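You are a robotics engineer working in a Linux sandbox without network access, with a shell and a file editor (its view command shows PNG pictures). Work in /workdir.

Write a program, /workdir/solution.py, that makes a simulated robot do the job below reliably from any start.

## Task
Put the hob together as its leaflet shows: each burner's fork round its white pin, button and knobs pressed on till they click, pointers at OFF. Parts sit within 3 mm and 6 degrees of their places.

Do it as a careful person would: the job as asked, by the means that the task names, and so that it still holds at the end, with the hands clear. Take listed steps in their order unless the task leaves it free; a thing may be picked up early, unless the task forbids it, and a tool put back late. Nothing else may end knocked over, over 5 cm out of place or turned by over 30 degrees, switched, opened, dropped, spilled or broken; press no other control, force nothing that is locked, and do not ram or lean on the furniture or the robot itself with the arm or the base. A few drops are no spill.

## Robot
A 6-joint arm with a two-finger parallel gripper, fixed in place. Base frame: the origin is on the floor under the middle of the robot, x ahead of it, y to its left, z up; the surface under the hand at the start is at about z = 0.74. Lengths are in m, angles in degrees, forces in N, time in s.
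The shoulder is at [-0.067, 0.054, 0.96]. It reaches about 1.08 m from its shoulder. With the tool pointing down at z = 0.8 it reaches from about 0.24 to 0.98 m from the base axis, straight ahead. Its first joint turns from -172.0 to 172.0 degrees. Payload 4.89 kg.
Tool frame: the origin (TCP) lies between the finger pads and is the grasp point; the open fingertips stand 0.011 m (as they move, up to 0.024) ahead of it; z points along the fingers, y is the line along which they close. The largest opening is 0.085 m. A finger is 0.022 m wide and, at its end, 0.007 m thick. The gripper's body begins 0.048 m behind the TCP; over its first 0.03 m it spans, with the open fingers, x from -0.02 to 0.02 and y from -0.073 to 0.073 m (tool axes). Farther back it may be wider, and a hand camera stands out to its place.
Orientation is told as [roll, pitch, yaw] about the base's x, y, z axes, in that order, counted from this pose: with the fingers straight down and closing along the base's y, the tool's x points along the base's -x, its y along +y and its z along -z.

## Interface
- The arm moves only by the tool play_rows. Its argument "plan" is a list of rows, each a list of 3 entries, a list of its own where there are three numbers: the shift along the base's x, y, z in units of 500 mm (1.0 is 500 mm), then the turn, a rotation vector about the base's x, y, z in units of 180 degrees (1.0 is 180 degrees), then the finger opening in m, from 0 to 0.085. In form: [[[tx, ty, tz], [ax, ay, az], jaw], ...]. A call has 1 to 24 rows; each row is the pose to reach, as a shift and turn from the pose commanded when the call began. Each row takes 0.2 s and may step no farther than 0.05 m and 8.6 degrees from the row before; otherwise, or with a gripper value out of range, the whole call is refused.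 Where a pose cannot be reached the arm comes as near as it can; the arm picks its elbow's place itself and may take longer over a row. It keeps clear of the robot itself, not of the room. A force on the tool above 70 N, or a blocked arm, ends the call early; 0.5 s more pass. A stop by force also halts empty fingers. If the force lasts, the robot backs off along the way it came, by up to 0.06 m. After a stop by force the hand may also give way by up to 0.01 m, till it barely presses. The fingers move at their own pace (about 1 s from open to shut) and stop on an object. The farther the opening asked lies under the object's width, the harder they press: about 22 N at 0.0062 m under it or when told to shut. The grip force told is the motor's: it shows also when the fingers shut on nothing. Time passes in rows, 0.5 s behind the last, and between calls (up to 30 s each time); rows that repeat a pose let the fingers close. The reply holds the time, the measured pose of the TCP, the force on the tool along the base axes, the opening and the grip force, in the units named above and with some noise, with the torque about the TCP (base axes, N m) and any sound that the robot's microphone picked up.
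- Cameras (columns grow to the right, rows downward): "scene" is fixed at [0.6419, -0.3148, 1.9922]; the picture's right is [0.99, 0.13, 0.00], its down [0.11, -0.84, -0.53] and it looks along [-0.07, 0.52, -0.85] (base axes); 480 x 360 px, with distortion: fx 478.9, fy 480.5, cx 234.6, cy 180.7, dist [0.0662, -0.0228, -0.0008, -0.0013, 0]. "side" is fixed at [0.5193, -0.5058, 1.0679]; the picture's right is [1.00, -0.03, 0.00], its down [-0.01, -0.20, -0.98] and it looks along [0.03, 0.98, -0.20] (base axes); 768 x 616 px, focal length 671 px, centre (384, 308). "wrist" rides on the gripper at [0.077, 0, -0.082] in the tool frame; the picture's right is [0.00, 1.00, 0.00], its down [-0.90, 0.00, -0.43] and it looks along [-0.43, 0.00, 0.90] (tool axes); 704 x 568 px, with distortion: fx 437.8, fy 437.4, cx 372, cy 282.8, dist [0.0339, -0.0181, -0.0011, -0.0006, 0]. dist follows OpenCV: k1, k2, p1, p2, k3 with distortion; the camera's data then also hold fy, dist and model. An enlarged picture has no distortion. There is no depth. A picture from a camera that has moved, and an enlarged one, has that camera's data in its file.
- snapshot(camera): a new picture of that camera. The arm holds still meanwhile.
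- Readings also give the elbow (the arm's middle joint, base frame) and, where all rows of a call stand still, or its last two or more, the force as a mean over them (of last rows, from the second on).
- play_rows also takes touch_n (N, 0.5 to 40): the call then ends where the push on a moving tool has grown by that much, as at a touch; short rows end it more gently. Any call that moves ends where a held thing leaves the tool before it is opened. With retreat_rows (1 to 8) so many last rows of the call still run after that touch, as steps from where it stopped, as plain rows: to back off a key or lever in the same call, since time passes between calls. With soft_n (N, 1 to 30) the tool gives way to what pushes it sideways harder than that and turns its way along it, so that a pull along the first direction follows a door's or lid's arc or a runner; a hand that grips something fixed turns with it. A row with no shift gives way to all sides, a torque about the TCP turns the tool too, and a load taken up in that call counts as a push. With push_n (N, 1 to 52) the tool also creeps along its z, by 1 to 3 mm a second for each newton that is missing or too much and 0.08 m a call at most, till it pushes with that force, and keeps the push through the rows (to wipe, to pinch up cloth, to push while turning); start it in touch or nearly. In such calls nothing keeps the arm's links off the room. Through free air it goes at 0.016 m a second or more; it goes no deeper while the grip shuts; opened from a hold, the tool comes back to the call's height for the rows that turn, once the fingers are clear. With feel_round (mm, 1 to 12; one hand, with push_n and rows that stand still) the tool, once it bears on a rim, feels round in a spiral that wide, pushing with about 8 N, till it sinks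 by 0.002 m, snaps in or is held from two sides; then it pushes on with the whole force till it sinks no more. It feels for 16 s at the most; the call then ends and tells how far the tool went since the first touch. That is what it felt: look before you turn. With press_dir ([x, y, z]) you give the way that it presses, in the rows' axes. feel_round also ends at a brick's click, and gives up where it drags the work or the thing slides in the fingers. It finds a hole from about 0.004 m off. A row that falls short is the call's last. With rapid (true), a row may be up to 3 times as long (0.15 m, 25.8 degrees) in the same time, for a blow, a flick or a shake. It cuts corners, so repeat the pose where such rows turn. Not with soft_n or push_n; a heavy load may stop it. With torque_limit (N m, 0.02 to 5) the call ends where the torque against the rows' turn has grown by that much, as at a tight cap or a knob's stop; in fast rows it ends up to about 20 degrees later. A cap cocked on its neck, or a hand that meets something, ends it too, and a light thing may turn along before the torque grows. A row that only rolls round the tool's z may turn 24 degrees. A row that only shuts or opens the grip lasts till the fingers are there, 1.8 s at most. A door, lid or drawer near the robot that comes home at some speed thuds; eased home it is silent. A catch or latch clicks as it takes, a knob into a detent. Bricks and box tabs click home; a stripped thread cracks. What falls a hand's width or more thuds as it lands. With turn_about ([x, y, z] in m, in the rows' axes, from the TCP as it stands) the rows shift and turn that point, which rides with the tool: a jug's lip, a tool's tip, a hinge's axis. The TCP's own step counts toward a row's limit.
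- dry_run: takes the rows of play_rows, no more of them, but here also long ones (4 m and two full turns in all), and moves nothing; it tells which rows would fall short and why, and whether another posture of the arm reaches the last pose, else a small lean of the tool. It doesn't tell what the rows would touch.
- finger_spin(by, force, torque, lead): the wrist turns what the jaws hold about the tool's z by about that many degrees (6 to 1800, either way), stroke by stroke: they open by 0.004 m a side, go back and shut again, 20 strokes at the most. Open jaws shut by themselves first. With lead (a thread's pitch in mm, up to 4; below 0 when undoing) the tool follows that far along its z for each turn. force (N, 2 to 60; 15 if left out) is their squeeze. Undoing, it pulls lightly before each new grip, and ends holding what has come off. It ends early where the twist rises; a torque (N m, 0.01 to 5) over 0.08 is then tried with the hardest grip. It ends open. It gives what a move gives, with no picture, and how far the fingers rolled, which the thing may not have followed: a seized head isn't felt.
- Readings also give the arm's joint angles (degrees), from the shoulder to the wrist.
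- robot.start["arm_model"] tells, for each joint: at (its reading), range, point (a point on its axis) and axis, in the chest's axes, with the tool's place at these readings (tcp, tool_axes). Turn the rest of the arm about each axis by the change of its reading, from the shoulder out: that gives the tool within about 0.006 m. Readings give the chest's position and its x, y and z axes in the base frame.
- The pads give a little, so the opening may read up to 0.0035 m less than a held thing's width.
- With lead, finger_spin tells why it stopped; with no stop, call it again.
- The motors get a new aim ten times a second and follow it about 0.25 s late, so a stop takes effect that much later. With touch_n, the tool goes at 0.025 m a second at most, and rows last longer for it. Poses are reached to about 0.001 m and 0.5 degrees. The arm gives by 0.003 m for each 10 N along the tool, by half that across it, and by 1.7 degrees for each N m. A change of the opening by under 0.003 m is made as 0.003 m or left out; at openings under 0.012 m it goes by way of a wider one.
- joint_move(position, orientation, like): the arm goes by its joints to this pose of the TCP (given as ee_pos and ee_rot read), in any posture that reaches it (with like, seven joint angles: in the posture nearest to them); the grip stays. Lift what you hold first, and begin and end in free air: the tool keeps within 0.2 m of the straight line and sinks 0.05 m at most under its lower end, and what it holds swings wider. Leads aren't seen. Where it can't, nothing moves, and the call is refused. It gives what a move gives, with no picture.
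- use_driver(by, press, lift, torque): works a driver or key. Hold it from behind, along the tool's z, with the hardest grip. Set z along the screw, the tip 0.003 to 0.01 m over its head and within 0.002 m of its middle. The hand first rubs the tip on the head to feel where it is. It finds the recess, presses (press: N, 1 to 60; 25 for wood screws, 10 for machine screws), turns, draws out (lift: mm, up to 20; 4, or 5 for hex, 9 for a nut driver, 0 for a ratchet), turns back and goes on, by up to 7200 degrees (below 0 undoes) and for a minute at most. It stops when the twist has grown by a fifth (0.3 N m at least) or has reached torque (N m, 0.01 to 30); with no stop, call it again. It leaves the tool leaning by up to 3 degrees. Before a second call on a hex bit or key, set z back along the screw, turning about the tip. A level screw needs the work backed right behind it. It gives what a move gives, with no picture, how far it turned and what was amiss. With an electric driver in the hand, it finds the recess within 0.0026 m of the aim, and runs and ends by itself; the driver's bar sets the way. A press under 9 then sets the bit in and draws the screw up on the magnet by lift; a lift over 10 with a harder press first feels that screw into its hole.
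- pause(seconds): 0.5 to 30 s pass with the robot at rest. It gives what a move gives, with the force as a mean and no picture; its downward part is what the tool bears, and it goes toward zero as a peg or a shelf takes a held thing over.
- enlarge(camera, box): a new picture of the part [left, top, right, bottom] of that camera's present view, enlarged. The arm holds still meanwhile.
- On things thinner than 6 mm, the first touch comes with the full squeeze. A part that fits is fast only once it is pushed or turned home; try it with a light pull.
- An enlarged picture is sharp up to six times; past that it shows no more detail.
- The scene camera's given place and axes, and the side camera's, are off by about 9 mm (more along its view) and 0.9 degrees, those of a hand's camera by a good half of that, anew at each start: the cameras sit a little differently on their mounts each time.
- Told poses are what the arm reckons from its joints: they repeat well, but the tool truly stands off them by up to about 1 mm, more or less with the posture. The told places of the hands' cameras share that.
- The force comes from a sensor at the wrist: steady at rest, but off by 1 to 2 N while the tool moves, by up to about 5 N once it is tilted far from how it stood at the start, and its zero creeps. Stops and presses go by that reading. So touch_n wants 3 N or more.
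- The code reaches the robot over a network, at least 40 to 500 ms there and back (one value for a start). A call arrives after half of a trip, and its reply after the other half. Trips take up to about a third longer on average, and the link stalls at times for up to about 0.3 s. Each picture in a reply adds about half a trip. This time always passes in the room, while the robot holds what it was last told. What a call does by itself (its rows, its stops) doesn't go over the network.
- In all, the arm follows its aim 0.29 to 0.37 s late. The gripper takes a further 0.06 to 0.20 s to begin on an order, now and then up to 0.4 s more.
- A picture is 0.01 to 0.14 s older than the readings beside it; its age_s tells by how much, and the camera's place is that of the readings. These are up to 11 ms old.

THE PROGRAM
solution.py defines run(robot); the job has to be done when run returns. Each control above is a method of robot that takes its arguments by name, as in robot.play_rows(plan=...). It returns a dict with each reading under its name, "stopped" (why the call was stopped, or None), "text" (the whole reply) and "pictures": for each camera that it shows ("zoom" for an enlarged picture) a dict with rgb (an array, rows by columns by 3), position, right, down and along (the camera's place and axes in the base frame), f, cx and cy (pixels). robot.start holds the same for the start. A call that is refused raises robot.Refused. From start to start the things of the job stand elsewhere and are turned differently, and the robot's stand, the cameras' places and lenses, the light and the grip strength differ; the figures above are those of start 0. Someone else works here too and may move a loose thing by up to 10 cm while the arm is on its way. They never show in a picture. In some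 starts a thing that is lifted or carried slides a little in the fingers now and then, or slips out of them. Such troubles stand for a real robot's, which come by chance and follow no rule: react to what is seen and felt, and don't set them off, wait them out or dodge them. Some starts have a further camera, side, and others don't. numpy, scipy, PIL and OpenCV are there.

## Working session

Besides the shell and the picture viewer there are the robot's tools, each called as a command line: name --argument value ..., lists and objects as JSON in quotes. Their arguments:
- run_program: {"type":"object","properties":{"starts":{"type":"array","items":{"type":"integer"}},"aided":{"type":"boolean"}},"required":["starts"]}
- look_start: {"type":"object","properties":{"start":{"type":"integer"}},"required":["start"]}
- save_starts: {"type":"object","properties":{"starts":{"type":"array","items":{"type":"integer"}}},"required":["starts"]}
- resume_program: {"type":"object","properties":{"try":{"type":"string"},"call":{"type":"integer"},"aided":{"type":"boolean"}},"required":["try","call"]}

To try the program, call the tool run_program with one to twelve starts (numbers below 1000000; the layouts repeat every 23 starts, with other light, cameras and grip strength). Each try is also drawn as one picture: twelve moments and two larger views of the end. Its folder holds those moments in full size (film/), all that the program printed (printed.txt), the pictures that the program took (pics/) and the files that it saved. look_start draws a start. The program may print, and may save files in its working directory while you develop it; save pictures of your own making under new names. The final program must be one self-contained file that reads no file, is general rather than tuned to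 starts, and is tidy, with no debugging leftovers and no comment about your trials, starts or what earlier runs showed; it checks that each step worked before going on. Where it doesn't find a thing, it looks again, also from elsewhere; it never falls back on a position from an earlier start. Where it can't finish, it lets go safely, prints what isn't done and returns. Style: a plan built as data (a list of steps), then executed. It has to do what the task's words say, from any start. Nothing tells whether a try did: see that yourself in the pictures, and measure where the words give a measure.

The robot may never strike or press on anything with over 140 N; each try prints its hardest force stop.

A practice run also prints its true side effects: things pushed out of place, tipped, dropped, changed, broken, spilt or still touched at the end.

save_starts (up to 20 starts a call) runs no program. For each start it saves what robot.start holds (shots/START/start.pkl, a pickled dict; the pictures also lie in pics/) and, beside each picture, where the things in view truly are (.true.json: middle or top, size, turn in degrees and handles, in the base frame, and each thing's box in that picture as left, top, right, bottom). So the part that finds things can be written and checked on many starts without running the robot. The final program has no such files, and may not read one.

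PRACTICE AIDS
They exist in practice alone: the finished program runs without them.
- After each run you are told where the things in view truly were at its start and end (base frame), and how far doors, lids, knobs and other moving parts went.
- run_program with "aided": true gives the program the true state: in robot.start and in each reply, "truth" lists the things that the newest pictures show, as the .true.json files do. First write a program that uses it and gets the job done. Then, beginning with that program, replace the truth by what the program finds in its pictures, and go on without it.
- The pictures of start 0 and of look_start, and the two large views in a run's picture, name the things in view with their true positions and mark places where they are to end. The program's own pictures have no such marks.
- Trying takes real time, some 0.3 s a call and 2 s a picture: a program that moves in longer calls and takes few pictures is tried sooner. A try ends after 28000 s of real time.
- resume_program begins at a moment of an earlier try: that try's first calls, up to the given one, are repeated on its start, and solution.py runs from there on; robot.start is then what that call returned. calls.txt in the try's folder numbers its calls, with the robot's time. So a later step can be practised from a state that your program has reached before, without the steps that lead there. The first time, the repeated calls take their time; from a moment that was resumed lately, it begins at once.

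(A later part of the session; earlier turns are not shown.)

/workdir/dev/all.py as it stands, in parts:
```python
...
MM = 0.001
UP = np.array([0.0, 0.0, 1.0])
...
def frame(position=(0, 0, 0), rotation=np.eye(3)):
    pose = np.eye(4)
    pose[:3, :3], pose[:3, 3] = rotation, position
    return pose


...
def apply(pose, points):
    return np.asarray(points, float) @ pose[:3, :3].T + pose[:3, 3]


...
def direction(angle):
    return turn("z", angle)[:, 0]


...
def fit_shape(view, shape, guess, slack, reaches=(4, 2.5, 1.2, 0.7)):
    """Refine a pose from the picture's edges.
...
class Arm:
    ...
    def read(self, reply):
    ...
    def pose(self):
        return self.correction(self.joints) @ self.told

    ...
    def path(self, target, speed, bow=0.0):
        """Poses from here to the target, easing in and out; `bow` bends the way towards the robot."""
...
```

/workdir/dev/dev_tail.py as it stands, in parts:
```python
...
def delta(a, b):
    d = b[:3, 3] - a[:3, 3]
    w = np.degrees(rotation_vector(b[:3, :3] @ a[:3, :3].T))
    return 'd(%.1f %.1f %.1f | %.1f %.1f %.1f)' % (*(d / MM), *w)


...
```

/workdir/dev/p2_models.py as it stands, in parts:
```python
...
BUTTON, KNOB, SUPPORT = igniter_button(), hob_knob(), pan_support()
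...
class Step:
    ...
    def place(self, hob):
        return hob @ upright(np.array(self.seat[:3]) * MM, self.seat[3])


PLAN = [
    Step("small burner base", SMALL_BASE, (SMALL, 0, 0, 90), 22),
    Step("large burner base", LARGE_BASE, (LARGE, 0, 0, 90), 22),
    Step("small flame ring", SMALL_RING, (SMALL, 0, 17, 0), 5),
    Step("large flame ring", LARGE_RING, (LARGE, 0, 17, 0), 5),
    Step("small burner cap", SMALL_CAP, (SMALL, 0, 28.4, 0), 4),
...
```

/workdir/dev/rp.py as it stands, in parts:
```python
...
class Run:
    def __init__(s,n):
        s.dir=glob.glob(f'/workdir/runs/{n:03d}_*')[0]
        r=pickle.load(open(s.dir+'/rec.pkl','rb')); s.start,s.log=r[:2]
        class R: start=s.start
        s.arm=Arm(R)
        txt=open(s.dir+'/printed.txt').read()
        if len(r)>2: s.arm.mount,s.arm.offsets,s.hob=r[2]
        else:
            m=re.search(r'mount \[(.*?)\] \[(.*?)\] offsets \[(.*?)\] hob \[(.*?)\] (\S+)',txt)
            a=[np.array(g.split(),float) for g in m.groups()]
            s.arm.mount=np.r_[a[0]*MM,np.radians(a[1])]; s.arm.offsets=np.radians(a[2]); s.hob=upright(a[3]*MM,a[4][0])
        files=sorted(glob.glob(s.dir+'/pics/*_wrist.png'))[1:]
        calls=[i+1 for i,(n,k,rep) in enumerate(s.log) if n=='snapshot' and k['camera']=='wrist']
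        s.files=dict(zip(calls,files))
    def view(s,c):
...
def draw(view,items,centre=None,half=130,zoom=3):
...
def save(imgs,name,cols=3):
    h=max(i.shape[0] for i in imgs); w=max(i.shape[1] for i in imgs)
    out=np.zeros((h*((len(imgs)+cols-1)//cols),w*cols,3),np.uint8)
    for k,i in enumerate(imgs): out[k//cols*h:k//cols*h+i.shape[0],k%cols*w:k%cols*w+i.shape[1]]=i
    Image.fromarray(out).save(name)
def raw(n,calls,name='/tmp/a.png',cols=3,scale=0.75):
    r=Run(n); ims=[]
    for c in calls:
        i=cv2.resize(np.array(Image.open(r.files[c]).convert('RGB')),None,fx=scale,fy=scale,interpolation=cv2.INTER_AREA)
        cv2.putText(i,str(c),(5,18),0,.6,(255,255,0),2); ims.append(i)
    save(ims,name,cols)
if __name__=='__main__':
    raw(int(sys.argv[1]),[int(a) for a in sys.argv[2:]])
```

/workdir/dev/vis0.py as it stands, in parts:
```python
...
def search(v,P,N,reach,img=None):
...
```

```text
start 12: the program ran to its end; ended at 355 s after 238 calls; force stops 0; side effects: none; picture: runs/010_start12/film.png
truly, at the start (base frame, m): tabletop hob middle [0.563, 0.642, 0.783], turned -41.0 degrees; small burner base middle [0.605, 0.308, 0.751], turned -125.0 degrees; small flame ring middle [0.115, 0.819, 0.748], turned 119.0 degrees; small burner cap middle [0.233, 0.81, 0.747], turned -80.0 degrees; pan support middle [0.295, 0.977, 0.766], turned -3.0 degrees; large burner base middle [0.28, 0.72, 0.751], turned -6.0 degrees; large flame ring middle [0.702, 0.286, 0.748], turned 37.0 degrees; large burner cap middle [0.695, 0.399, 0.747], turned -50.0 degrees; pan support middle [0.939, 0.536, 0.766], turned -53.0 degrees; hob knob middle [0.342, 0.594, 0.753], turned 175.0 degrees; hob knob middle [0.555, 0.361, 0.753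], turned -98.0 degrees; igniter button middle [0.484, 0.443, 0.748], turned 50.0 degrees
truly, at the end (base frame, m): tabletop hob middle [0.563, 0.642, 0.783], turned -41.0 degrees; small burner base middle [0.518, 0.724, 0.806], turned -41.0 degrees; small flame ring middle [0.514, 0.718, 0.82], turned 97.0 degrees; small burner cap middle [0.514, 0.719, 0.83], turned -106.0 degrees; pan support middle [0.513, 0.718, 0.821], turned -42.0 degrees; large burner base middle [0.65, 0.608, 0.806], turned -42.0 degrees; large flame ring middle [0.645, 0.602, 0.82], turned 55.0 degrees; large burner cap middle [0.646, 0.602, 0.83], turned -30.0 degrees; pan support middle [0.645, 0.602, 0.821], turned -41.0 degrees; hob knob middle [0.432, 0.627, 0.809], turned -42.0 degrees; hob knob middle [0.564, 0.51, 0.809], turned -41.0 degrees; igniter button middle [0.498, 0.568, 0.804], turned 54.0 degrees
26]
[187]   grip 0.91 0.56 d(0.5 1.0 0.0 | 0.0 0.1 -0.3) 0.0133
[189]   grip 0.83 0.56 d(-0.1 0.0 0.0 | -0.1 0.1 -0.0) 0.0128
[189]   hob 1.0 0.21 d(-0.0 0.2 0.0 | 0.0 0.0 0.0)
[191]   grip 0.82 0.56 d(-0.0 -0.0 -0.0 | -0.1 0.2 0.0) 0.0128
[191]   hob 1.0 0.11 d(0.2 0.3 0.2 | -0.0 -0.0 0.0)
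[193]   touch True d(-0.4 0.2 7.6 | 0.4 0.3 0.1) [-0.3  0.1 -0.4]
[194]   press 10 True d(-0.6 0.4 1.6 | 0.3 0.4 0.1) [-0.8 -0.1  1.5] 
[195]     ! 289.6 snap stopped in row 5: the force on the tool changed by as much as was asked; the commanded pose now lies on the row's line, as far along as the tool got [0.5632, 0.5095, 0.8336] 0.0128
[195]   press 20 True d(-0.4 -0.2 -0.0 | -0.3 0.2 -0.0) [-0.5 -2.7  3.1] snap
[196]   grip 0.83 0.55 d(-0.1 -0.0 -0.0 | -0.2 0.2 0.0) 0.0128
[199]   hob 1.0 0.15 d(0.1 0.1 0.0 | -0.0 -0.0 0.0)
[199]   seated 0.9 1.0 d(-0.4 -0.3 -0.4 | -0.9 0.4 -0.6)
[199] pan support of the small burner
[199]  grasp [294.25 976.33 742.65] yaw 42 tilt 25 cost 2.08
[201]   seen d(0.4 -0.6 0.1 | -0.0 -0.1 0.0)
[203]   close 0.93 0.91 d(-0.1 0.2 0.2 | 0.1 -0.1 -0.0)
[205]   width 5.6 [0.44 1.66 0.71]
[207]   grip 0.88 0.67 d(-0.2 0.7 0.1 | 0.1 -0.1 -0.0) 0.0056
[209]   grip 0.7 0.67 d(0.1 -0.0 -0.0 | -0.1 -0.1 0.0) 0.0056
[209]   SLID 0.7 0.67 tool d(-0.1 -0.0 0.1 | 0.1 -0.1 -0.0)
[209]   hob 0.98 0.63 d(0.2 0.2 0.1 | -0.1 -0.0 0.0)
[211]   grip 0.73 0.67 d(-0.1 -0.1 0.1 | -0.0 0.1 0.0) 0.0056
[211]   hob 0.96 0.43 d(0.1 0.3 0.1 | -0.1 -0.0 0.0)
[213]   touch True d(0.4 0.1 0.0 | -0.2 -0.2 -0.3) [-1.4  0.7 -1.5]
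[214]   grip 0.72 0.67 d(-0.1 0.1 -0.1 | 0.1 0.0 -0.0) 0.0056
[217]   hob 0.71 0.7 d(-0.0 0.3 0.2 | -0.1 0.0 0.0)
[217]   seated 0.76 0.91 d(0.7 -0.3 -0.4 | -0.0 -0.3 -0.4)
[217] pan support of the large burner
[217]  grasp [937.45 536.7  742.26] yaw -8 tilt 35 cost 11.58
[220]   seen d(0.8 -1.3 0.6 | -0.1 -0.1 0.0)
[222]   close 0.92 0.96 d(0.1 -0.0 -0.0 | -0.0 -0.1 0.0)
[224]   width 5.6 [-0.42  0.9   0.59]
[226]   grip 0.88 0.75 d(0.0 0.4 0.2 | -0.1 0.1 0.3) 0.0056
[228]   grip 0.8 0.75 d(0.1 0.0 -0.1 | 0.0 -0.0 0.0) 0.0056
[228]   hob 1.0 0.21 d(-0.0 -0.3 -0.4 | -0.0 0.0 -0.0)
[230]   grip 0.72 0.75 d(-0.0 -0.0 0.0 | 0.0 0.0 -0.0) 0.0056
[230]   hob 1.0 0.09 d(-0.1 -0.2 -0.1 | -0.0 0.0 -0.0)
[232]   touch True d(-0.2 0.1 0.0 | -0.3 -0.1 0.4) [-0.8  1.1 -1.6]
[233]   grip 0.8 0.75 d(-0.1 0.1 0.1 | 0.2 0.1 -0.0) 0.0056
[236]   hob 0.59 0.21 d(-0.3 -0.1 -0.5 | -0.0 0.0 -0.0)
[236]   seated 0.68 0.99 d(0.1 -0.3 -0.3 | -0.1 -0.1 0.3)
real 228 cpu 24
```

```bash
cd /workdir; for d in runs/010_*; do echo == $d; grep -v "snap" $d/printed.txt | python3 -c "
import sys,re
for l in sys.stdin:
    l=l.rstrip()
    m=re.search(r' grip (\S+) ',l)
    if m and float(m.group(1))<0.58: print(l); continue
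    m=re.search(r'SLID.*d\((.*)\)',l)
    if m and max(abs(float(x)) for x in m.group(1).replace('|','').split())>1.5: print(l); continue
    if '!' in l or 'not there' in l or not l.startswith('[') and 'real' not in l: print(l[:170]); continue
    m=re.search(r'(seen|close|seated).*d\((.*)\|',l)
    if m and max(abs(float(x)) for x in m.group(2).split())>2: print(l)
    m=re.search(r'(close|seated) (\S+) ',l)
    if m and float(m.group(2))<.64: print(l)
    m=re.search(r'cost (\S+)',l)
    if m and float(m.group(1))>3: print(l)
"; grep -c survey $d/printed.txt; done
```

```text
== runs/010_start0
[32]     ! 62.2 None stopped in row 8: the held thing left the tool; the commanded pose is now the measured one [0.6073, 0.2558, 0.8787] 0.0307
small burner base: the part left the fingers
[61]     ! 109.2 None stopped in row 6: the held thing left the tool; the commanded pose is now the measured one [0.1364, 0.6678, 0.8535] 0.026
large burner base: the part left the fingers
[92]     ! 157.7 None stopped in row 7: the held thing left the tool; the commanded pose is now the measured one [0.3904, 0.722, 0.8748] 0.0088
small flame ring: the part left the fingers
[187]   seated 0.92 1.0 d(0.9 0.9 -2.1 | 0.3 -0.2 -0.3)
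[239]   grip 0.13 0.52 d(-0.4 0.2 -0.0 | 0.2 -0.1 -0.0) 0.0055
[239]   SLID 0.67 0.53 tool d(2.9 0.1 2.3 | -0.2 3.5 0.0)
3
== runs/010_start1
[152]     ! 269.9 pop stopped in row 6: the force on the tool changed by as much as was asked; the commanded pose now lies on the row's line, as far along as the tool got
[153]   grip 0.0 0.51 d(0.0 0.0 0.0 | 0.0 0.0 0.0) 0.0199
[153]   SLID 1.0 0.49 tool d(0.5 0.0 -4.2 | -1.0 -0.2 0.4)
3
== runs/010_start10
[194]  grasp [489.24 940.47 740.62] yaw -265 tilt 30 cost 3.85
[212]  grasp [915.9  501.45 740.52] yaw 7 tilt 20 cost 4.1
3
== runs/010_start11
[98]   seated 0.61 1.0 d(-0.6 -0.0 0.8 | 0.8 -1.9 1.3)
[154]   grip 0.0 0.5 d(0.0 0.0 0.0 | 0.0 0.0 0.0) 0.0196
[154]   SLID 1.0 0.47 tool d(1.1 0.1 -4.3 | -0.9 1.7 0.5)
[157]  grasp [436.47 345.56 740.24] yaw -32 tilt 14 cost 3.03
[189]     ! 322.6 thud stopped in row 5: the held thing left the tool; the commanded pose is now the measured one [0.3691, 0.6626, 0.8949] 0.0
right knob: the part left the fingers
3
== runs/010_start12
[76]   SLID 0.74 0.74 tool d(3.2 0.3 -3.1 | 1.7 1.5 -0.2)
[94]   SLID 0.79 0.77 tool d(2.2 0.2 -2.3 | 0.3 1.8 1.3)
[153]   grip 0.0 0.49 d(0.0 0.0 0.0 | 0.0 0.0 0.0) 0.0196
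[153]   SLID 1.0 0.47 tool d(0.8 -0.0 -5.4 | -0.2 0.3 -0.2)
[217]  grasp [937.45 536.7  742.26] yaw -8 tilt 35 cost 11.58
3
== runs/010_start2
[155]   grip 0.0 0.5 d(0.0 0.0 0.0 | 0.0 0.0 0.0) 0.0196
[155]   SLID 1.0 0.46 tool d(0.9 0.2 -5.3 | -1.3 -0.2 0.9)
[206]     ! 315.1 thud stopped in row 9: the held thing left the tool; the commanded pose is now the measured one [0.1769, 0.8988, 0.9228] 0.0
pan support of the small burner: the part left the fingers
3
== runs/010_start4
[87]   close 0.0 1.0 d(0.0 0.0 0.0 | 0.0 0.0 0.0)
[90]   not there
4
== runs/010_start5
[30]   close 0.0 1.0 d(0.0 0.0 0.0 | 0.0 0.0 0.0)
[33]   not there
[87]   SLID 0.81 0.75 tool d(2.8 -0.0 -2.7 | -0.4 1.3 0.2)
[90]   seated 0.6 1.0 d(0.1 0.2 0.4 | -1.2 -6.6 1.3)
[164]   seated 0.91 1.0 d(0.7 0.8 -2.2 | -0.2 0.2 1.2)
3
== runs/010_start6
[154]   grip 0.0 0.47 d(0.0 0.0 0.0 | 0.0 0.0 0.0) 0.0197
[154]   SLID 1.0 0.49 tool d(0.5 -0.0 -4.0 | 0.3 -1.0 0.6)
[169]   SLID 0.74 0.53 tool d(0.2 0.4 0.6 | -0.0 2.8 0.2)
[192]   SLID 0.72 0.6 tool d(0.4 0.1 0.5 | 0.1 4.2 -0.2)
[194]   SLID 0.7 0.61 tool d(0.6 0.0 0.2 | -0.1 4.6 0.1)
[199]   SLID 0.75 0.61 tool d(0.6 -0.1 0.2 | 0.5 4.5 -0.4)
3
== runs/010_start7
[47]   close 0.13 1.0 d(-0.4 0.0 0.1 | 0.0 -0.0 0.0)
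[50]   not there
[160]   grip 0.0 0.53 d(0.3 0.0 0.0 | -0.0 0.0 -0.0) 0.0201
[160]   SLID 1.0 0.51 tool d(0.7 0.0 -3.2 | -0.3 -0.2 -0.4)
3
== runs/010_start8
[154]   grip 0.0 0.52 d(0.0 0.0 0.0 | 0.0 0.0 0.0) 0.0199
[154]   SLID 1.0 0.5 tool d(0.1 0.0 -3.0 | -0.2 -0.1 0.1)
3
== runs/010_start9
[81]   seated 0.56 1.0 d(-0.3 -1.0 2.3 | 4.6 -0.5 -2.0)
[81]   seated 0.56 1.0 d(-0.3 -1.0 2.3 | 4.6 -0.5 -2.0)
[96]   SLID 0.81 0.77 tool d(1.9 -0.1 -1.8 | 0.8 0.6 1.5)
right knob: the part is out of reach
right knob: the part is out of reach
right knob: the part is out of reach
right knob: the part is out of reach
right knob: the part is out of reach
right knob: the part is out of reach
not done: right knob
3
```

```bash
cd /workdir; for d in runs/010_*; do echo == $d; awk '/igniter button$/,/left knob/' $d/printed.txt | grep -E "touch|press|seated|SLID" | cut -c1-120; done; python3 - <<'EOF'
import sys; sys.path.insert(0,'dev')
import pickle
s,log,c=pickle.load(open('runs/010_start1/rec.pkl','rb'))
for i in (149,150,151): print(log[i][0],{k:v for k,v in log[i][1].items() if k!='plan'},log[i][2]['text'])
EOF
```

```text
== runs/010_start0
[182]   touch True d(0.4 0.1 5.5 | -0.0 -0.1 -0.0) [ 0.2 -0.2 -0.1]
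[183]   press 10 True d(0.7 0.6 -1.1 | 0.0 -0.0 -0.0) [1.9 1.3 0.2] snap
[187]   seated 0.92 1.0 d(0.9 0.9 -2.1 | 0.3 -0.2 -0.3)
== runs/010_start1
[149]   touch True d(-0.1 0.3 -0.3 | 0.1 -0.0 0.0) [-0.8  1.5 -2.5]
[150]   press 10 True d(-0.1 0.3 -0.5 | 0.2 -0.0 -0.1) [ 0.   0.9 -1.4] 
[151]   press 20 True d(0.6 0.8 -4.6 | -0.1 0.1 0.0) [-0.6  0.4  0. ] 
[152]   press 30 True d(0.6 0.5 -4.5 | -0.1 0.3 0.1) [-1.5  3.7  2.4] pop
[153]   SLID 1.0 0.49 tool d(0.5 0.0 -4.2 | -1.0 -0.2 0.4)
[156]   seated 0.89 1.0 d(0.2 -0.2 -1.0 | -0.6 0.4 -0.7)
== runs/010_start10
[149]   touch True d(0.2 0.3 0.5 | -0.1 -0.2 -0.1) [-1.1  0.6  0.5]
[150]   press 10 True d(0.3 0.1 -0.7 | 0.1 -0.0 -0.1) [-0.5  0.9 -0.6] snap
[154]   seated 0.87 1.0 d(0.5 0.3 -1.6 | -0.3 -0.1 -1.0)
== runs/010_start11
[149]   touch True d(0.2 -0.2 -0.2 | -0.2 -0.0 0.2) [-1.7  0.8 -0.7]
[150]   press 10 True d(0.3 -0.1 -0.5 | -0.0 -0.1 0.1) [-1.8  0.9  0. ] 
[151]   press 20 True d(0.6 0.6 -4.4 | 0.0 -0.1 0.1) [-0.9  0.9  1.1] 
[152]   press 30 True d(0.6 0.6 -4.4 | 0.0 -0.1 0.1) [-1.3  0.1  3.7] 
[153]   press 40 False d(0.6 0.5 -4.4 | 0.1 -0.1 -0.2) [-5.2 -1.9 33.1] 
[154]   SLID 1.0 0.47 tool d(1.1 0.1 -4.3 | -0.9 1.7 0.5)
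[157]   seated 0.91 1.0 d(0.6 0.2 -1.5 | -0.9 0.7 -0.1)
== runs/010_start12
[148]   touch True d(0.1 0.6 -0.6 | 0.1 0.3 0.3) [-0.1  2.2 -3.2]
[149]   press 10 True d(0.1 0.6 -0.6 | 0.0 0.0 0.3) [-0.7  0.4 -0.5] 
[150]   press 20 True d(0.2 0.8 -1.1 | 0.1 -0.2 -0.2) [-1.2  0.5  0.5] 
[151]   press 30 True d(0.8 1.2 -6.1 | 0.1 -0.0 -0.1) [-1.4  0.5  4.5] 
[152]   press 40 False d(0.8 1.1 -6.2 | 0.2 -0.2 -0.2) [-2.3  1.3 29.7] 
[153]   SLID 1.0 0.47 tool d(0.8 -0.0 -5.4 | -0.2 0.3 -0.2)
[156]   seated 0.91 1.0 d(0.5 0.7 -1.7 | -0.3 0.1 -0.5)
== runs/010_start2
[150]   touch True d(0.2 0.2 0.4 | -0.0 -0.1 -0.1) [ 1.1  1.3 -1.3]
[151]   press 10 True d(0.2 0.2 0.3 | 0.1 -0.1 -0.1) [0.5 0.  0.5] 
[152]   press 20 True d(1.0 1.2 -4.8 | 0.1 -0.2 -0.1) [ 2.   1.7 -3.6] 
[153]   press 30 False d(1.0 1.2 -4.9 | 0.3 -0.2 0.2) [ 0.5 -0.8 25.4] 
[154]   press 40 False d(1.0 1.2 -5.0 | 0.3 -0.2 0.3) [-3.  -2.8 55.8] 
[155]   SLID 1.0 0.46 tool d(0.9 0.2 -5.3 | -1.3 -0.2 0.9)
[158]   seated 0.94 1.0 d(0.2 0.5 -1.5 | -1.6 1.1 -0.0)
== runs/010_start4
[159]   touch True d(0.4 0.0 6.1 | -0.0 -0.0 0.1) [-0.2 -0.1 -0.6]
[160]   press 10 True d(0.4 -0.3 -0.5 | 0.1 -0.1 0.1) [0.5 0.  1.1] snap
[164]   seated 0.91 1.0 d(0.4 0.3 -1.4 | -0.6 0.5 -0.1)
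== runs/010_start5
[159]   touch True d(0.2 0.3 0.2 | -0.1 -0.3 -0.1) [0.1 0.1 1.3]
[160]   press 10 True d(0.1 0.5 -1.1 | -0.1 -0.2 -0.1) [ 0.5 -0.2  1.1] snap
[164]   seated 0.91 1.0 d(0.7 0.8 -2.2 | -0.2 0.2 1.2)
== runs/010_start6
[149]   touch True d(0.1 0.2 -0.5 | 0.2 -0.2 0.4) [ 0.5  1.2 -1.6]
[150]   press 10 True d(0.1 0.4 -0.9 | 0.5 -0.1 0.3) [0.3 1.2 0. ] 
[151]   press 20 True d(0.8 0.4 -4.1 | 0.1 -0.2 -0.3) [0.1 0.2 2.5] 
[152]   press 30 True d(0.9 0.4 -4.2 | -0.1 -0.0 -0.0) [-0.2  0.5  4.4] 
[153]   press 40 False d(0.9 0.4 -4.2 | -0.1 -0.0 -0.0) [-3.4 -0.2 34.2] 
[154]   SLID 1.0 0.49 tool d(0.5 -0.0 -4.0 | 0.3 -1.0 0.6)
[157]   seated 0.89 1.0 d(0.1 0.2 -0.7 | -0.6 0.8 0.5)
== runs/010_start7
[155]   touch True d(0.1 0.6 -0.5 | 0.0 0.2 0.1) [-0.2 -0.5 -1. ]
[156]   press 10 True d(0.1 0.6 -0.5 | 0.0 0.2 0.1) [ 0.1 -0.9  1.3] 
[157]   press 20 True d(0.1 0.6 -0.6 | 0.0 0.2 0.1) [ 0.5 -0.4  1.4] 
[158]   press 30 True d(0.5 0.7 -2.9 | -0.3 -0.4 -0.3) [ 0.4  1.4 -1.4] 
[159]   press 40 False d(0.5 1.1 -3.5 | 0.3 -0.2 0.2) [-2.7 -2.7 30.1] 
[160]   SLID 1.0 0.51 tool d(0.7 0.0 -3.2 | -0.3 -0.2 -0.4)
[163]   seated 0.89 1.0 d(0.3 0.4 -0.9 | -0.4 0.3 -0.4)
== runs/010_start8
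[149]   touch True d(0.1 0.9 -0.5 | 0.0 -0.4 -0.3) [ 0.3  1.4 -1.2]
[150]   press 10 True d(0.2 0.9 -0.6 | 0.1 -0.4 -0.2) [-0.3  0.8  0.3] 
[151]   press 20 True d(0.4 1.0 -3.5 | -0.0 0.0 0.4) [-0.1  0.8  1.5] 
[152]   press 30 True d(0.5 1.1 -3.6 | -0.3 0.1 -0.1) [0.2 0.9 3.5] 
[153]   press 40 False d(0.6 1.1 -3.6 | 0.1 -0.2 -0.2) [-1.8  1.3 33.9] 
[154]   SLID 1.0 0.5 tool d(0.1 0.0 -3.0 | -0.2 -0.1 0.1)
[157]   seated 0.88 1.0 d(0.5 0.4 -1.2 | -0.6 0.9 0.6)
== runs/010_start9
[150]   touch True d(-0.3 0.2 5.8 | -0.2 0.0 -0.3) [0.  0.  0.2]
[151]   press 10 True d(0.2 0.3 -0.6 | 0.0 0.1 0.2) [0.1 0.5 1.1] snap
[155]   seated 0.92 1.0 d(0.4 0.4 -1.6 | -0.7 0.4 -1.4)
play_rows {'touch_n': 10} clock: 265.4
ee_pos: [0.4771, 0.649, 0.8232]
ee_rot: [0.1, 0.1, 51.3]
force: [0.0, 0.9, -1.4]
ft_torque: [-0.02, 0.06, 0.02]
gripper_width: 0.0199
grasp_force: 25.8
joint angles: [47.2, 47.4, 0.0, 70.2, 117.5, 89.9, -4.1]
elbow: [0.2681, 0.235, 1.2471]
joints allow a turn about the tool's z of: [180.0, -170.0]
chest position: [-0.0001, 0.0001, 0.9601]
chest axes: [[1.0, 0.0, 0.0], [0.0, 1.0, 0.0], [0.0, 0.0, 1.0]]
stopped in row 4: the force on the tool changed by as much as was asked; the commanded pose now lies on the row's line, as far along as the tool got
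play_rows {'touch_n': 20} clock: 267.5
ee_pos: [0.4779, 0.6496, 0.8191]
ee_rot: [0.0, 0.4, 51.4]
force: [-0.6, 0.4, 0.0]
ft_torque: [0.16, -0.18, 0.01]
gripper_width: 0.0199
grasp_force: 25.9
joint angles: [47.3, 47.9, 0.0, 69.9, 117.4, 90.0, -4.1]
elbow: [0.2689, 0.2371, 1.2451]
joints allow a turn about the tool's z of: [180.0, -170.0]
chest position: [-0.0001, 0.0001, 0.9601]
chest axes: [[1.0, 0.0, 0.0], [0.0, 1.0, 0.0], [0.0, 0.0, 1.0]]
stopped in row 6: the force on the tool changed by as much as was asked; the commanded pose now lies on the row's line, as far along as the tool got
play_rows {'touch_n': 30} clock: 269.9
ee_pos: [0.478, 0.6493, 0.8192]
ee_rot: [0.1, 0.6, 51.5]
force: [-1.5, 3.7, 2.4]
ft_torque: [-0.01, -0.04, 0.02]
gripper_width: 0.0199
grasp_force: 25.5
joint angles: [47.2, 48.0, 0.0, 69.7, 117.1, 89.9, -4.2]
elbow: [0.2691, 0.237, 1.244]
joints allow a turn about the tool's z of: [180.0, -170.0]
chest position: [-0.0002, 0.0001, 0.9601]
chest axes: [[1.0, 0.0, 0.0001], [0.0, 1.0, 0.0], [-0.0001, 0.0, 1.0]]
heard: pop
stopped in row 6: the force on the tool changed by as much as was asked; the commanded pose now lies on the row's line, as far along as the tool got
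```

```bash
cd /workdir; for d in runs/010_*; do echo -n "$d: "; grep -E "^\[[0-9]+\]     !" $d/printed.txt | awk '{printf "%s %s; ", $1,$4}'; echo;  awk '/igniter button$/,/pan support/' $d/printed.txt | grep -E "touch|snap$" | sed -E 's/d\(\S+ \S+ (\S+).*\]/\1/' | tr '\n' ' ' | tr -s ' '; echo; done; for d in runs/010_*; do grep touch $d/printed.txt | sed -E 's/.*touch (\S+) d\(\S+ \S+ (\S+).*/\2/' | tr '\n' '\t'; echo; done
```

```text
runs/010_start0: [32] None; [61] None; [92] None; [183] snap; [203] snap; [225] snap; 
[182] touch True 5.5 [183] press 10 True -1.1 snap [201] touch True 9.6 [203] press 20 True 2.1 snap [223] touch True 3.7 [225] press 20 True 0.2 snap 
runs/010_start1: [149] snap; [152] pop; [154] snap; [172] snap; [192] snap; 
[149] touch True -0.3 [170] touch True 1.7 [172] press 20 True 0.4 snap [190] touch True 1.4 [192] press 20 True -0.1 snap 
runs/010_start10: [150] snap; [170] snap; [190] snap; 
[149] touch True 0.5 [150] press 10 True -0.7 snap [168] touch True 7.8 [170] press 20 True 0.1 snap [188] touch True 8.3 [190] press 20 True 0.5 snap 
runs/010_start11: [149] snap; [174] snap; [189] thud; [208] snap; 
[149] touch True -0.2 [173] touch True 3.5 [174] press 10 True 0.8 snap [206] touch True 7.3 [208] press 20 True 0.4 snap 
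runs/010_start12: [148] snap; [175] snap; [195] snap; 
[148] touch True -0.6 [173] touch True 8.5 [175] press 20 True 0.3 snap [193] touch True 7.6 [195] press 20 True -0.0 snap 
runs/010_start2: [150] snap; [175] snap; [195] snap; [206] thud; 
[150] touch True 0.4 [173] touch True 7.3 [175] press 20 True 0.6 snap [193] touch True 2.1 [195] press 20 True 0.5 snap 
runs/010_start4: [160] snap; [180] snap; [200] snap; 
[159] touch True 6.1 [160] press 10 True -0.5 snap [178] touch True 1.9 [180] press 20 True 0.2 snap [198] touch True 1.8 [200] press 20 True 0.3 snap 
runs/010_start5: [160] snap; [181] snap; [201] snap; 
[159] touch True 0.2 [160] press 10 True -1.1 snap [179] touch True 7.3 [181] press 20 True 0.2 snap [200] touch True 1.0 [201] press 10 True -0.4 snap 
runs/010_start6: [149] snap; [177] snap; [198] snap; 
[149] touch True -0.5 [175] touch True 7.7 [177] press 20 True -0.3 snap [196] touch True 7.7 [198] press 20 True 0.1 snap 
runs/010_start7: [155] snap; [180] snap; [200] snap; 
[155] touch True -0.5 [178] touch True 1.8 [180] press 20 True 0.6 snap [198] touch True 1.7 [200] press 20 True 0.3 snap 
runs/010_start8: [149] snap; [173] snap; [195] snap; 
[149] touch True -0.5 [172] touch True 1.8 [173] press 10 True 0.2 snap [193] touch True 6.7 [195] press 20 True 0.5 snap 
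runs/010_start9: [151] snap; [171] snap; 
[150] touch True 5.8 [151] press 10 True -0.6 snap [169] touch True 7.7 [171] press 20 True 0.2 snap 
0.2	0.1	0.1	0.1	-0.1	0.5	5.5	9.6	3.7	0.0	0.6	
-0.0	-0.1	-0.0	-0.4	0.1	0.1	-0.3	1.7	1.4	0.1	-0.3	
-0.0	6.4	-0.1	0.2	0.1	0.4	0.5	7.8	8.3	0.1	0.3	
-0.2	0.2	-0.2	-0.1	0.2	0.6	-0.2	3.5	7.3	-0.2	0.1	
-0.3	0.2	-0.1	-0.0	0.0	0.1	-0.6	8.5	7.6	0.0	0.0	
0.2	0.5	0.4	0.1	0.6	0.8	0.4	7.3	2.1	-0.1	0.5	
0.2	0.1	-0.2	0.2	0.1	0.5	6.1	1.9	1.8	-0.0	0.3	
-0.2	-0.2	0.1	-0.2	-0.1	-0.0	0.2	7.3	1.0	-0.4	-0.3	
0.0	0.0	-0.2	0.4	0.6	0.5	-0.5	7.7	7.7	0.4	-0.0	
0.2	0.2	-0.3	0.0	0.1	0.4	-0.5	1.8	1.7	0.1	-0.0	
0.0	0.2	-0.1	-0.1	-0.0	0.1	-0.5	1.8	6.7	-0.2	0.0	
6.4	0.1	0.1	-0.3	0.2	0.2	5.8	7.7	
```

```bash
cd /workdir; python3 - <<'EOF'
s=open('dev/rp.py').read()
s=s.replace("    def __init__(s,n):\n        s.dir=glob.glob(f'/workdir/runs/{n:03d}_*')[0]","    def __init__(s,n,start='*'):\n        s.dir=glob.glob(f'/workdir/runs/{n:03d}_start{start}')[0]")
s=s.replace("txt=open(s.dir+'/printed.txt').read()","s.txt=txt=open(s.dir+('/log.txt' if os.path.exists(s.dir+'/log.txt') else '/printed.txt')).read()")
s=s.replace("def raw(n,calls,name='/tmp/a.png',cols=3,scale=0.75):\n    r=Run(n)","def raw(n,st,calls,name='/tmp/a.png',cols=3,scale=0.6):\n    r=Run(n,st)")
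s=s.replace("raw(int(sys.argv[1]),[int(a) for a in sys.argv[2:]])","raw(int(sys.argv[1]),sys.argv[2],[int(a) for a in sys.argv[3:]])")
open('dev/rp.py','w').write(s)
EOF
nproc; cat > /tmp/t.py <<'EOF'
import sys; sys.path.insert(0,'/workdir/dev')
from rp import *
from multiprocessing import Pool
TIGHT=(0.6,0.6,0.3,0.3,0.3,1)
def one(st):
    r=Run(10,st); out=[]
    calls=[int(c) for c in re.findall(r'\[(\d+)\]   seated',r.txt)]
    for step,c in zip(PLAN,calls):
        v=r.view(c); seat=step.place(r.hob); k=step.kind
        f=fit_shape(v,k.near,seat,TIGHT,(1.2,0.8,0.5))
        neg=[]
        for a in range(0,360,45):
            g=seat@frame(-2.5*MM*direction(a)-UP*.002,Rotation.from_rotvec(direction(a+90)*np.radians(4 if k is not SUPPORT else 1)).as_matrix())
            n=fit_shape(v,k.near,g,TIGHT,(1.2,0.8,0.5)); neg.append((n.score,np.linalg.norm(n.pose[:3,3]-g[:3,3])/MM))
        out.append((f.score,np.linalg.norm(f.pose[:3,3]-seat[:3,3])/MM,max([s for s,d in neg if d<1.5]+[0])))
    return out
if __name__=='__main__':
    res=Pool(4).map(one,[0,1,2,4,5,6,7,8,9,10,11,12])
    for i,step in enumerate(PLAN):
        a=np.array([o[i] for o in res if len(o)>i])
        print(step.label[:22].ljust(22),'pos',a[:,0].min().round(2),np.median(a[:,0]).round(2),'shift max',a[:,1].max().round(1),'neg',np.median(a[:,2]).round(2),a[:,2].max().round(2))
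EOF
OMP_NUM_THREADS=1 python3 /tmp/t.py
```

```text
2
small burner base      pos 0.63 0.9 shift max 1.0 neg 0.62 0.71
large burner base      pos 0.81 0.91 shift max 1.0 neg 0.58 0.64
small flame ring       pos 0.35 0.7 shift max 1.1 neg 0.53 0.63
large flame ring       pos 0.6 0.69 shift max 1.0 neg 0.51 0.56
small burner cap       pos 0.9 0.94 shift max 1.6 neg 0.61 0.67
large burner cap       pos 0.82 0.95 shift max 1.3 neg 0.57 0.65
igniter button         pos 0.81 0.87 shift max 1.0 neg 0.68 0.81
left knob              pos 0.84 0.9 shift max 0.8 neg 0.44 0.53
right knob             pos 0.68 0.88 shift max 0.9 neg 0.42 0.46
pan support of the sma pos 0.63 0.76 shift max 1.1 neg 0.51 0.61
pan support of the lar pos 0.67 0.73 shift max 1.0 neg 0.48 0.57
```

```bash
cd /workdir; cat > /tmp/t.py <<'EOF'
import sys; sys.path.insert(0,'/workdir/dev')
from rp import *
TIGHT=(0.6,0.6,0.3,0.3,0.3,1)
ims=[]
for st,i in ((9,2),(5,2),(11,3),(0,2),(12,2),(6,3)):
    r=Run(10,st); c=[int(c) for c in re.findall(r'\[(\d+)\]   seated',r.txt)][i]; step=PLAN[i]
    v=r.view(c); seat=step.place(r.hob); k=step.kind
    f=fit_shape(v,k.near,seat,TIGHT,(1.2,0.8,0.5)); print(st,f.score,delta(seat,f.pose))
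    ims.append(draw(v,[(k.near,seat),(k.near,f.pose)],apply(seat,(0,0,.01)),half=110,zoom=2))
save(ims,'/tmp/a.png')
EOF
python3 /tmp/t.py
```

```text
9 0.7538461538461538 d(0.1 0.1 0.1 | 0.1 -0.1 -0.1)
5 0.5897435897435898 d(-0.1 0.1 0.0 | -0.0 -0.1 -0.1)
11 0.7375565610859729 d(0.0 0.9 0.1 | -0.0 0.1 -0.0)
0 0.6923076923076923 d(-0.2 0.2 0.4 | -0.0 -0.1 0.1)
12 0.35384615384615387 d(-0.3 -0.2 -0.1 | 0.1 0.0 0.0)
6 0.7772727272727272 d(-0.2 -0.4 0.0 | 0.0 0.1 0.2)
```

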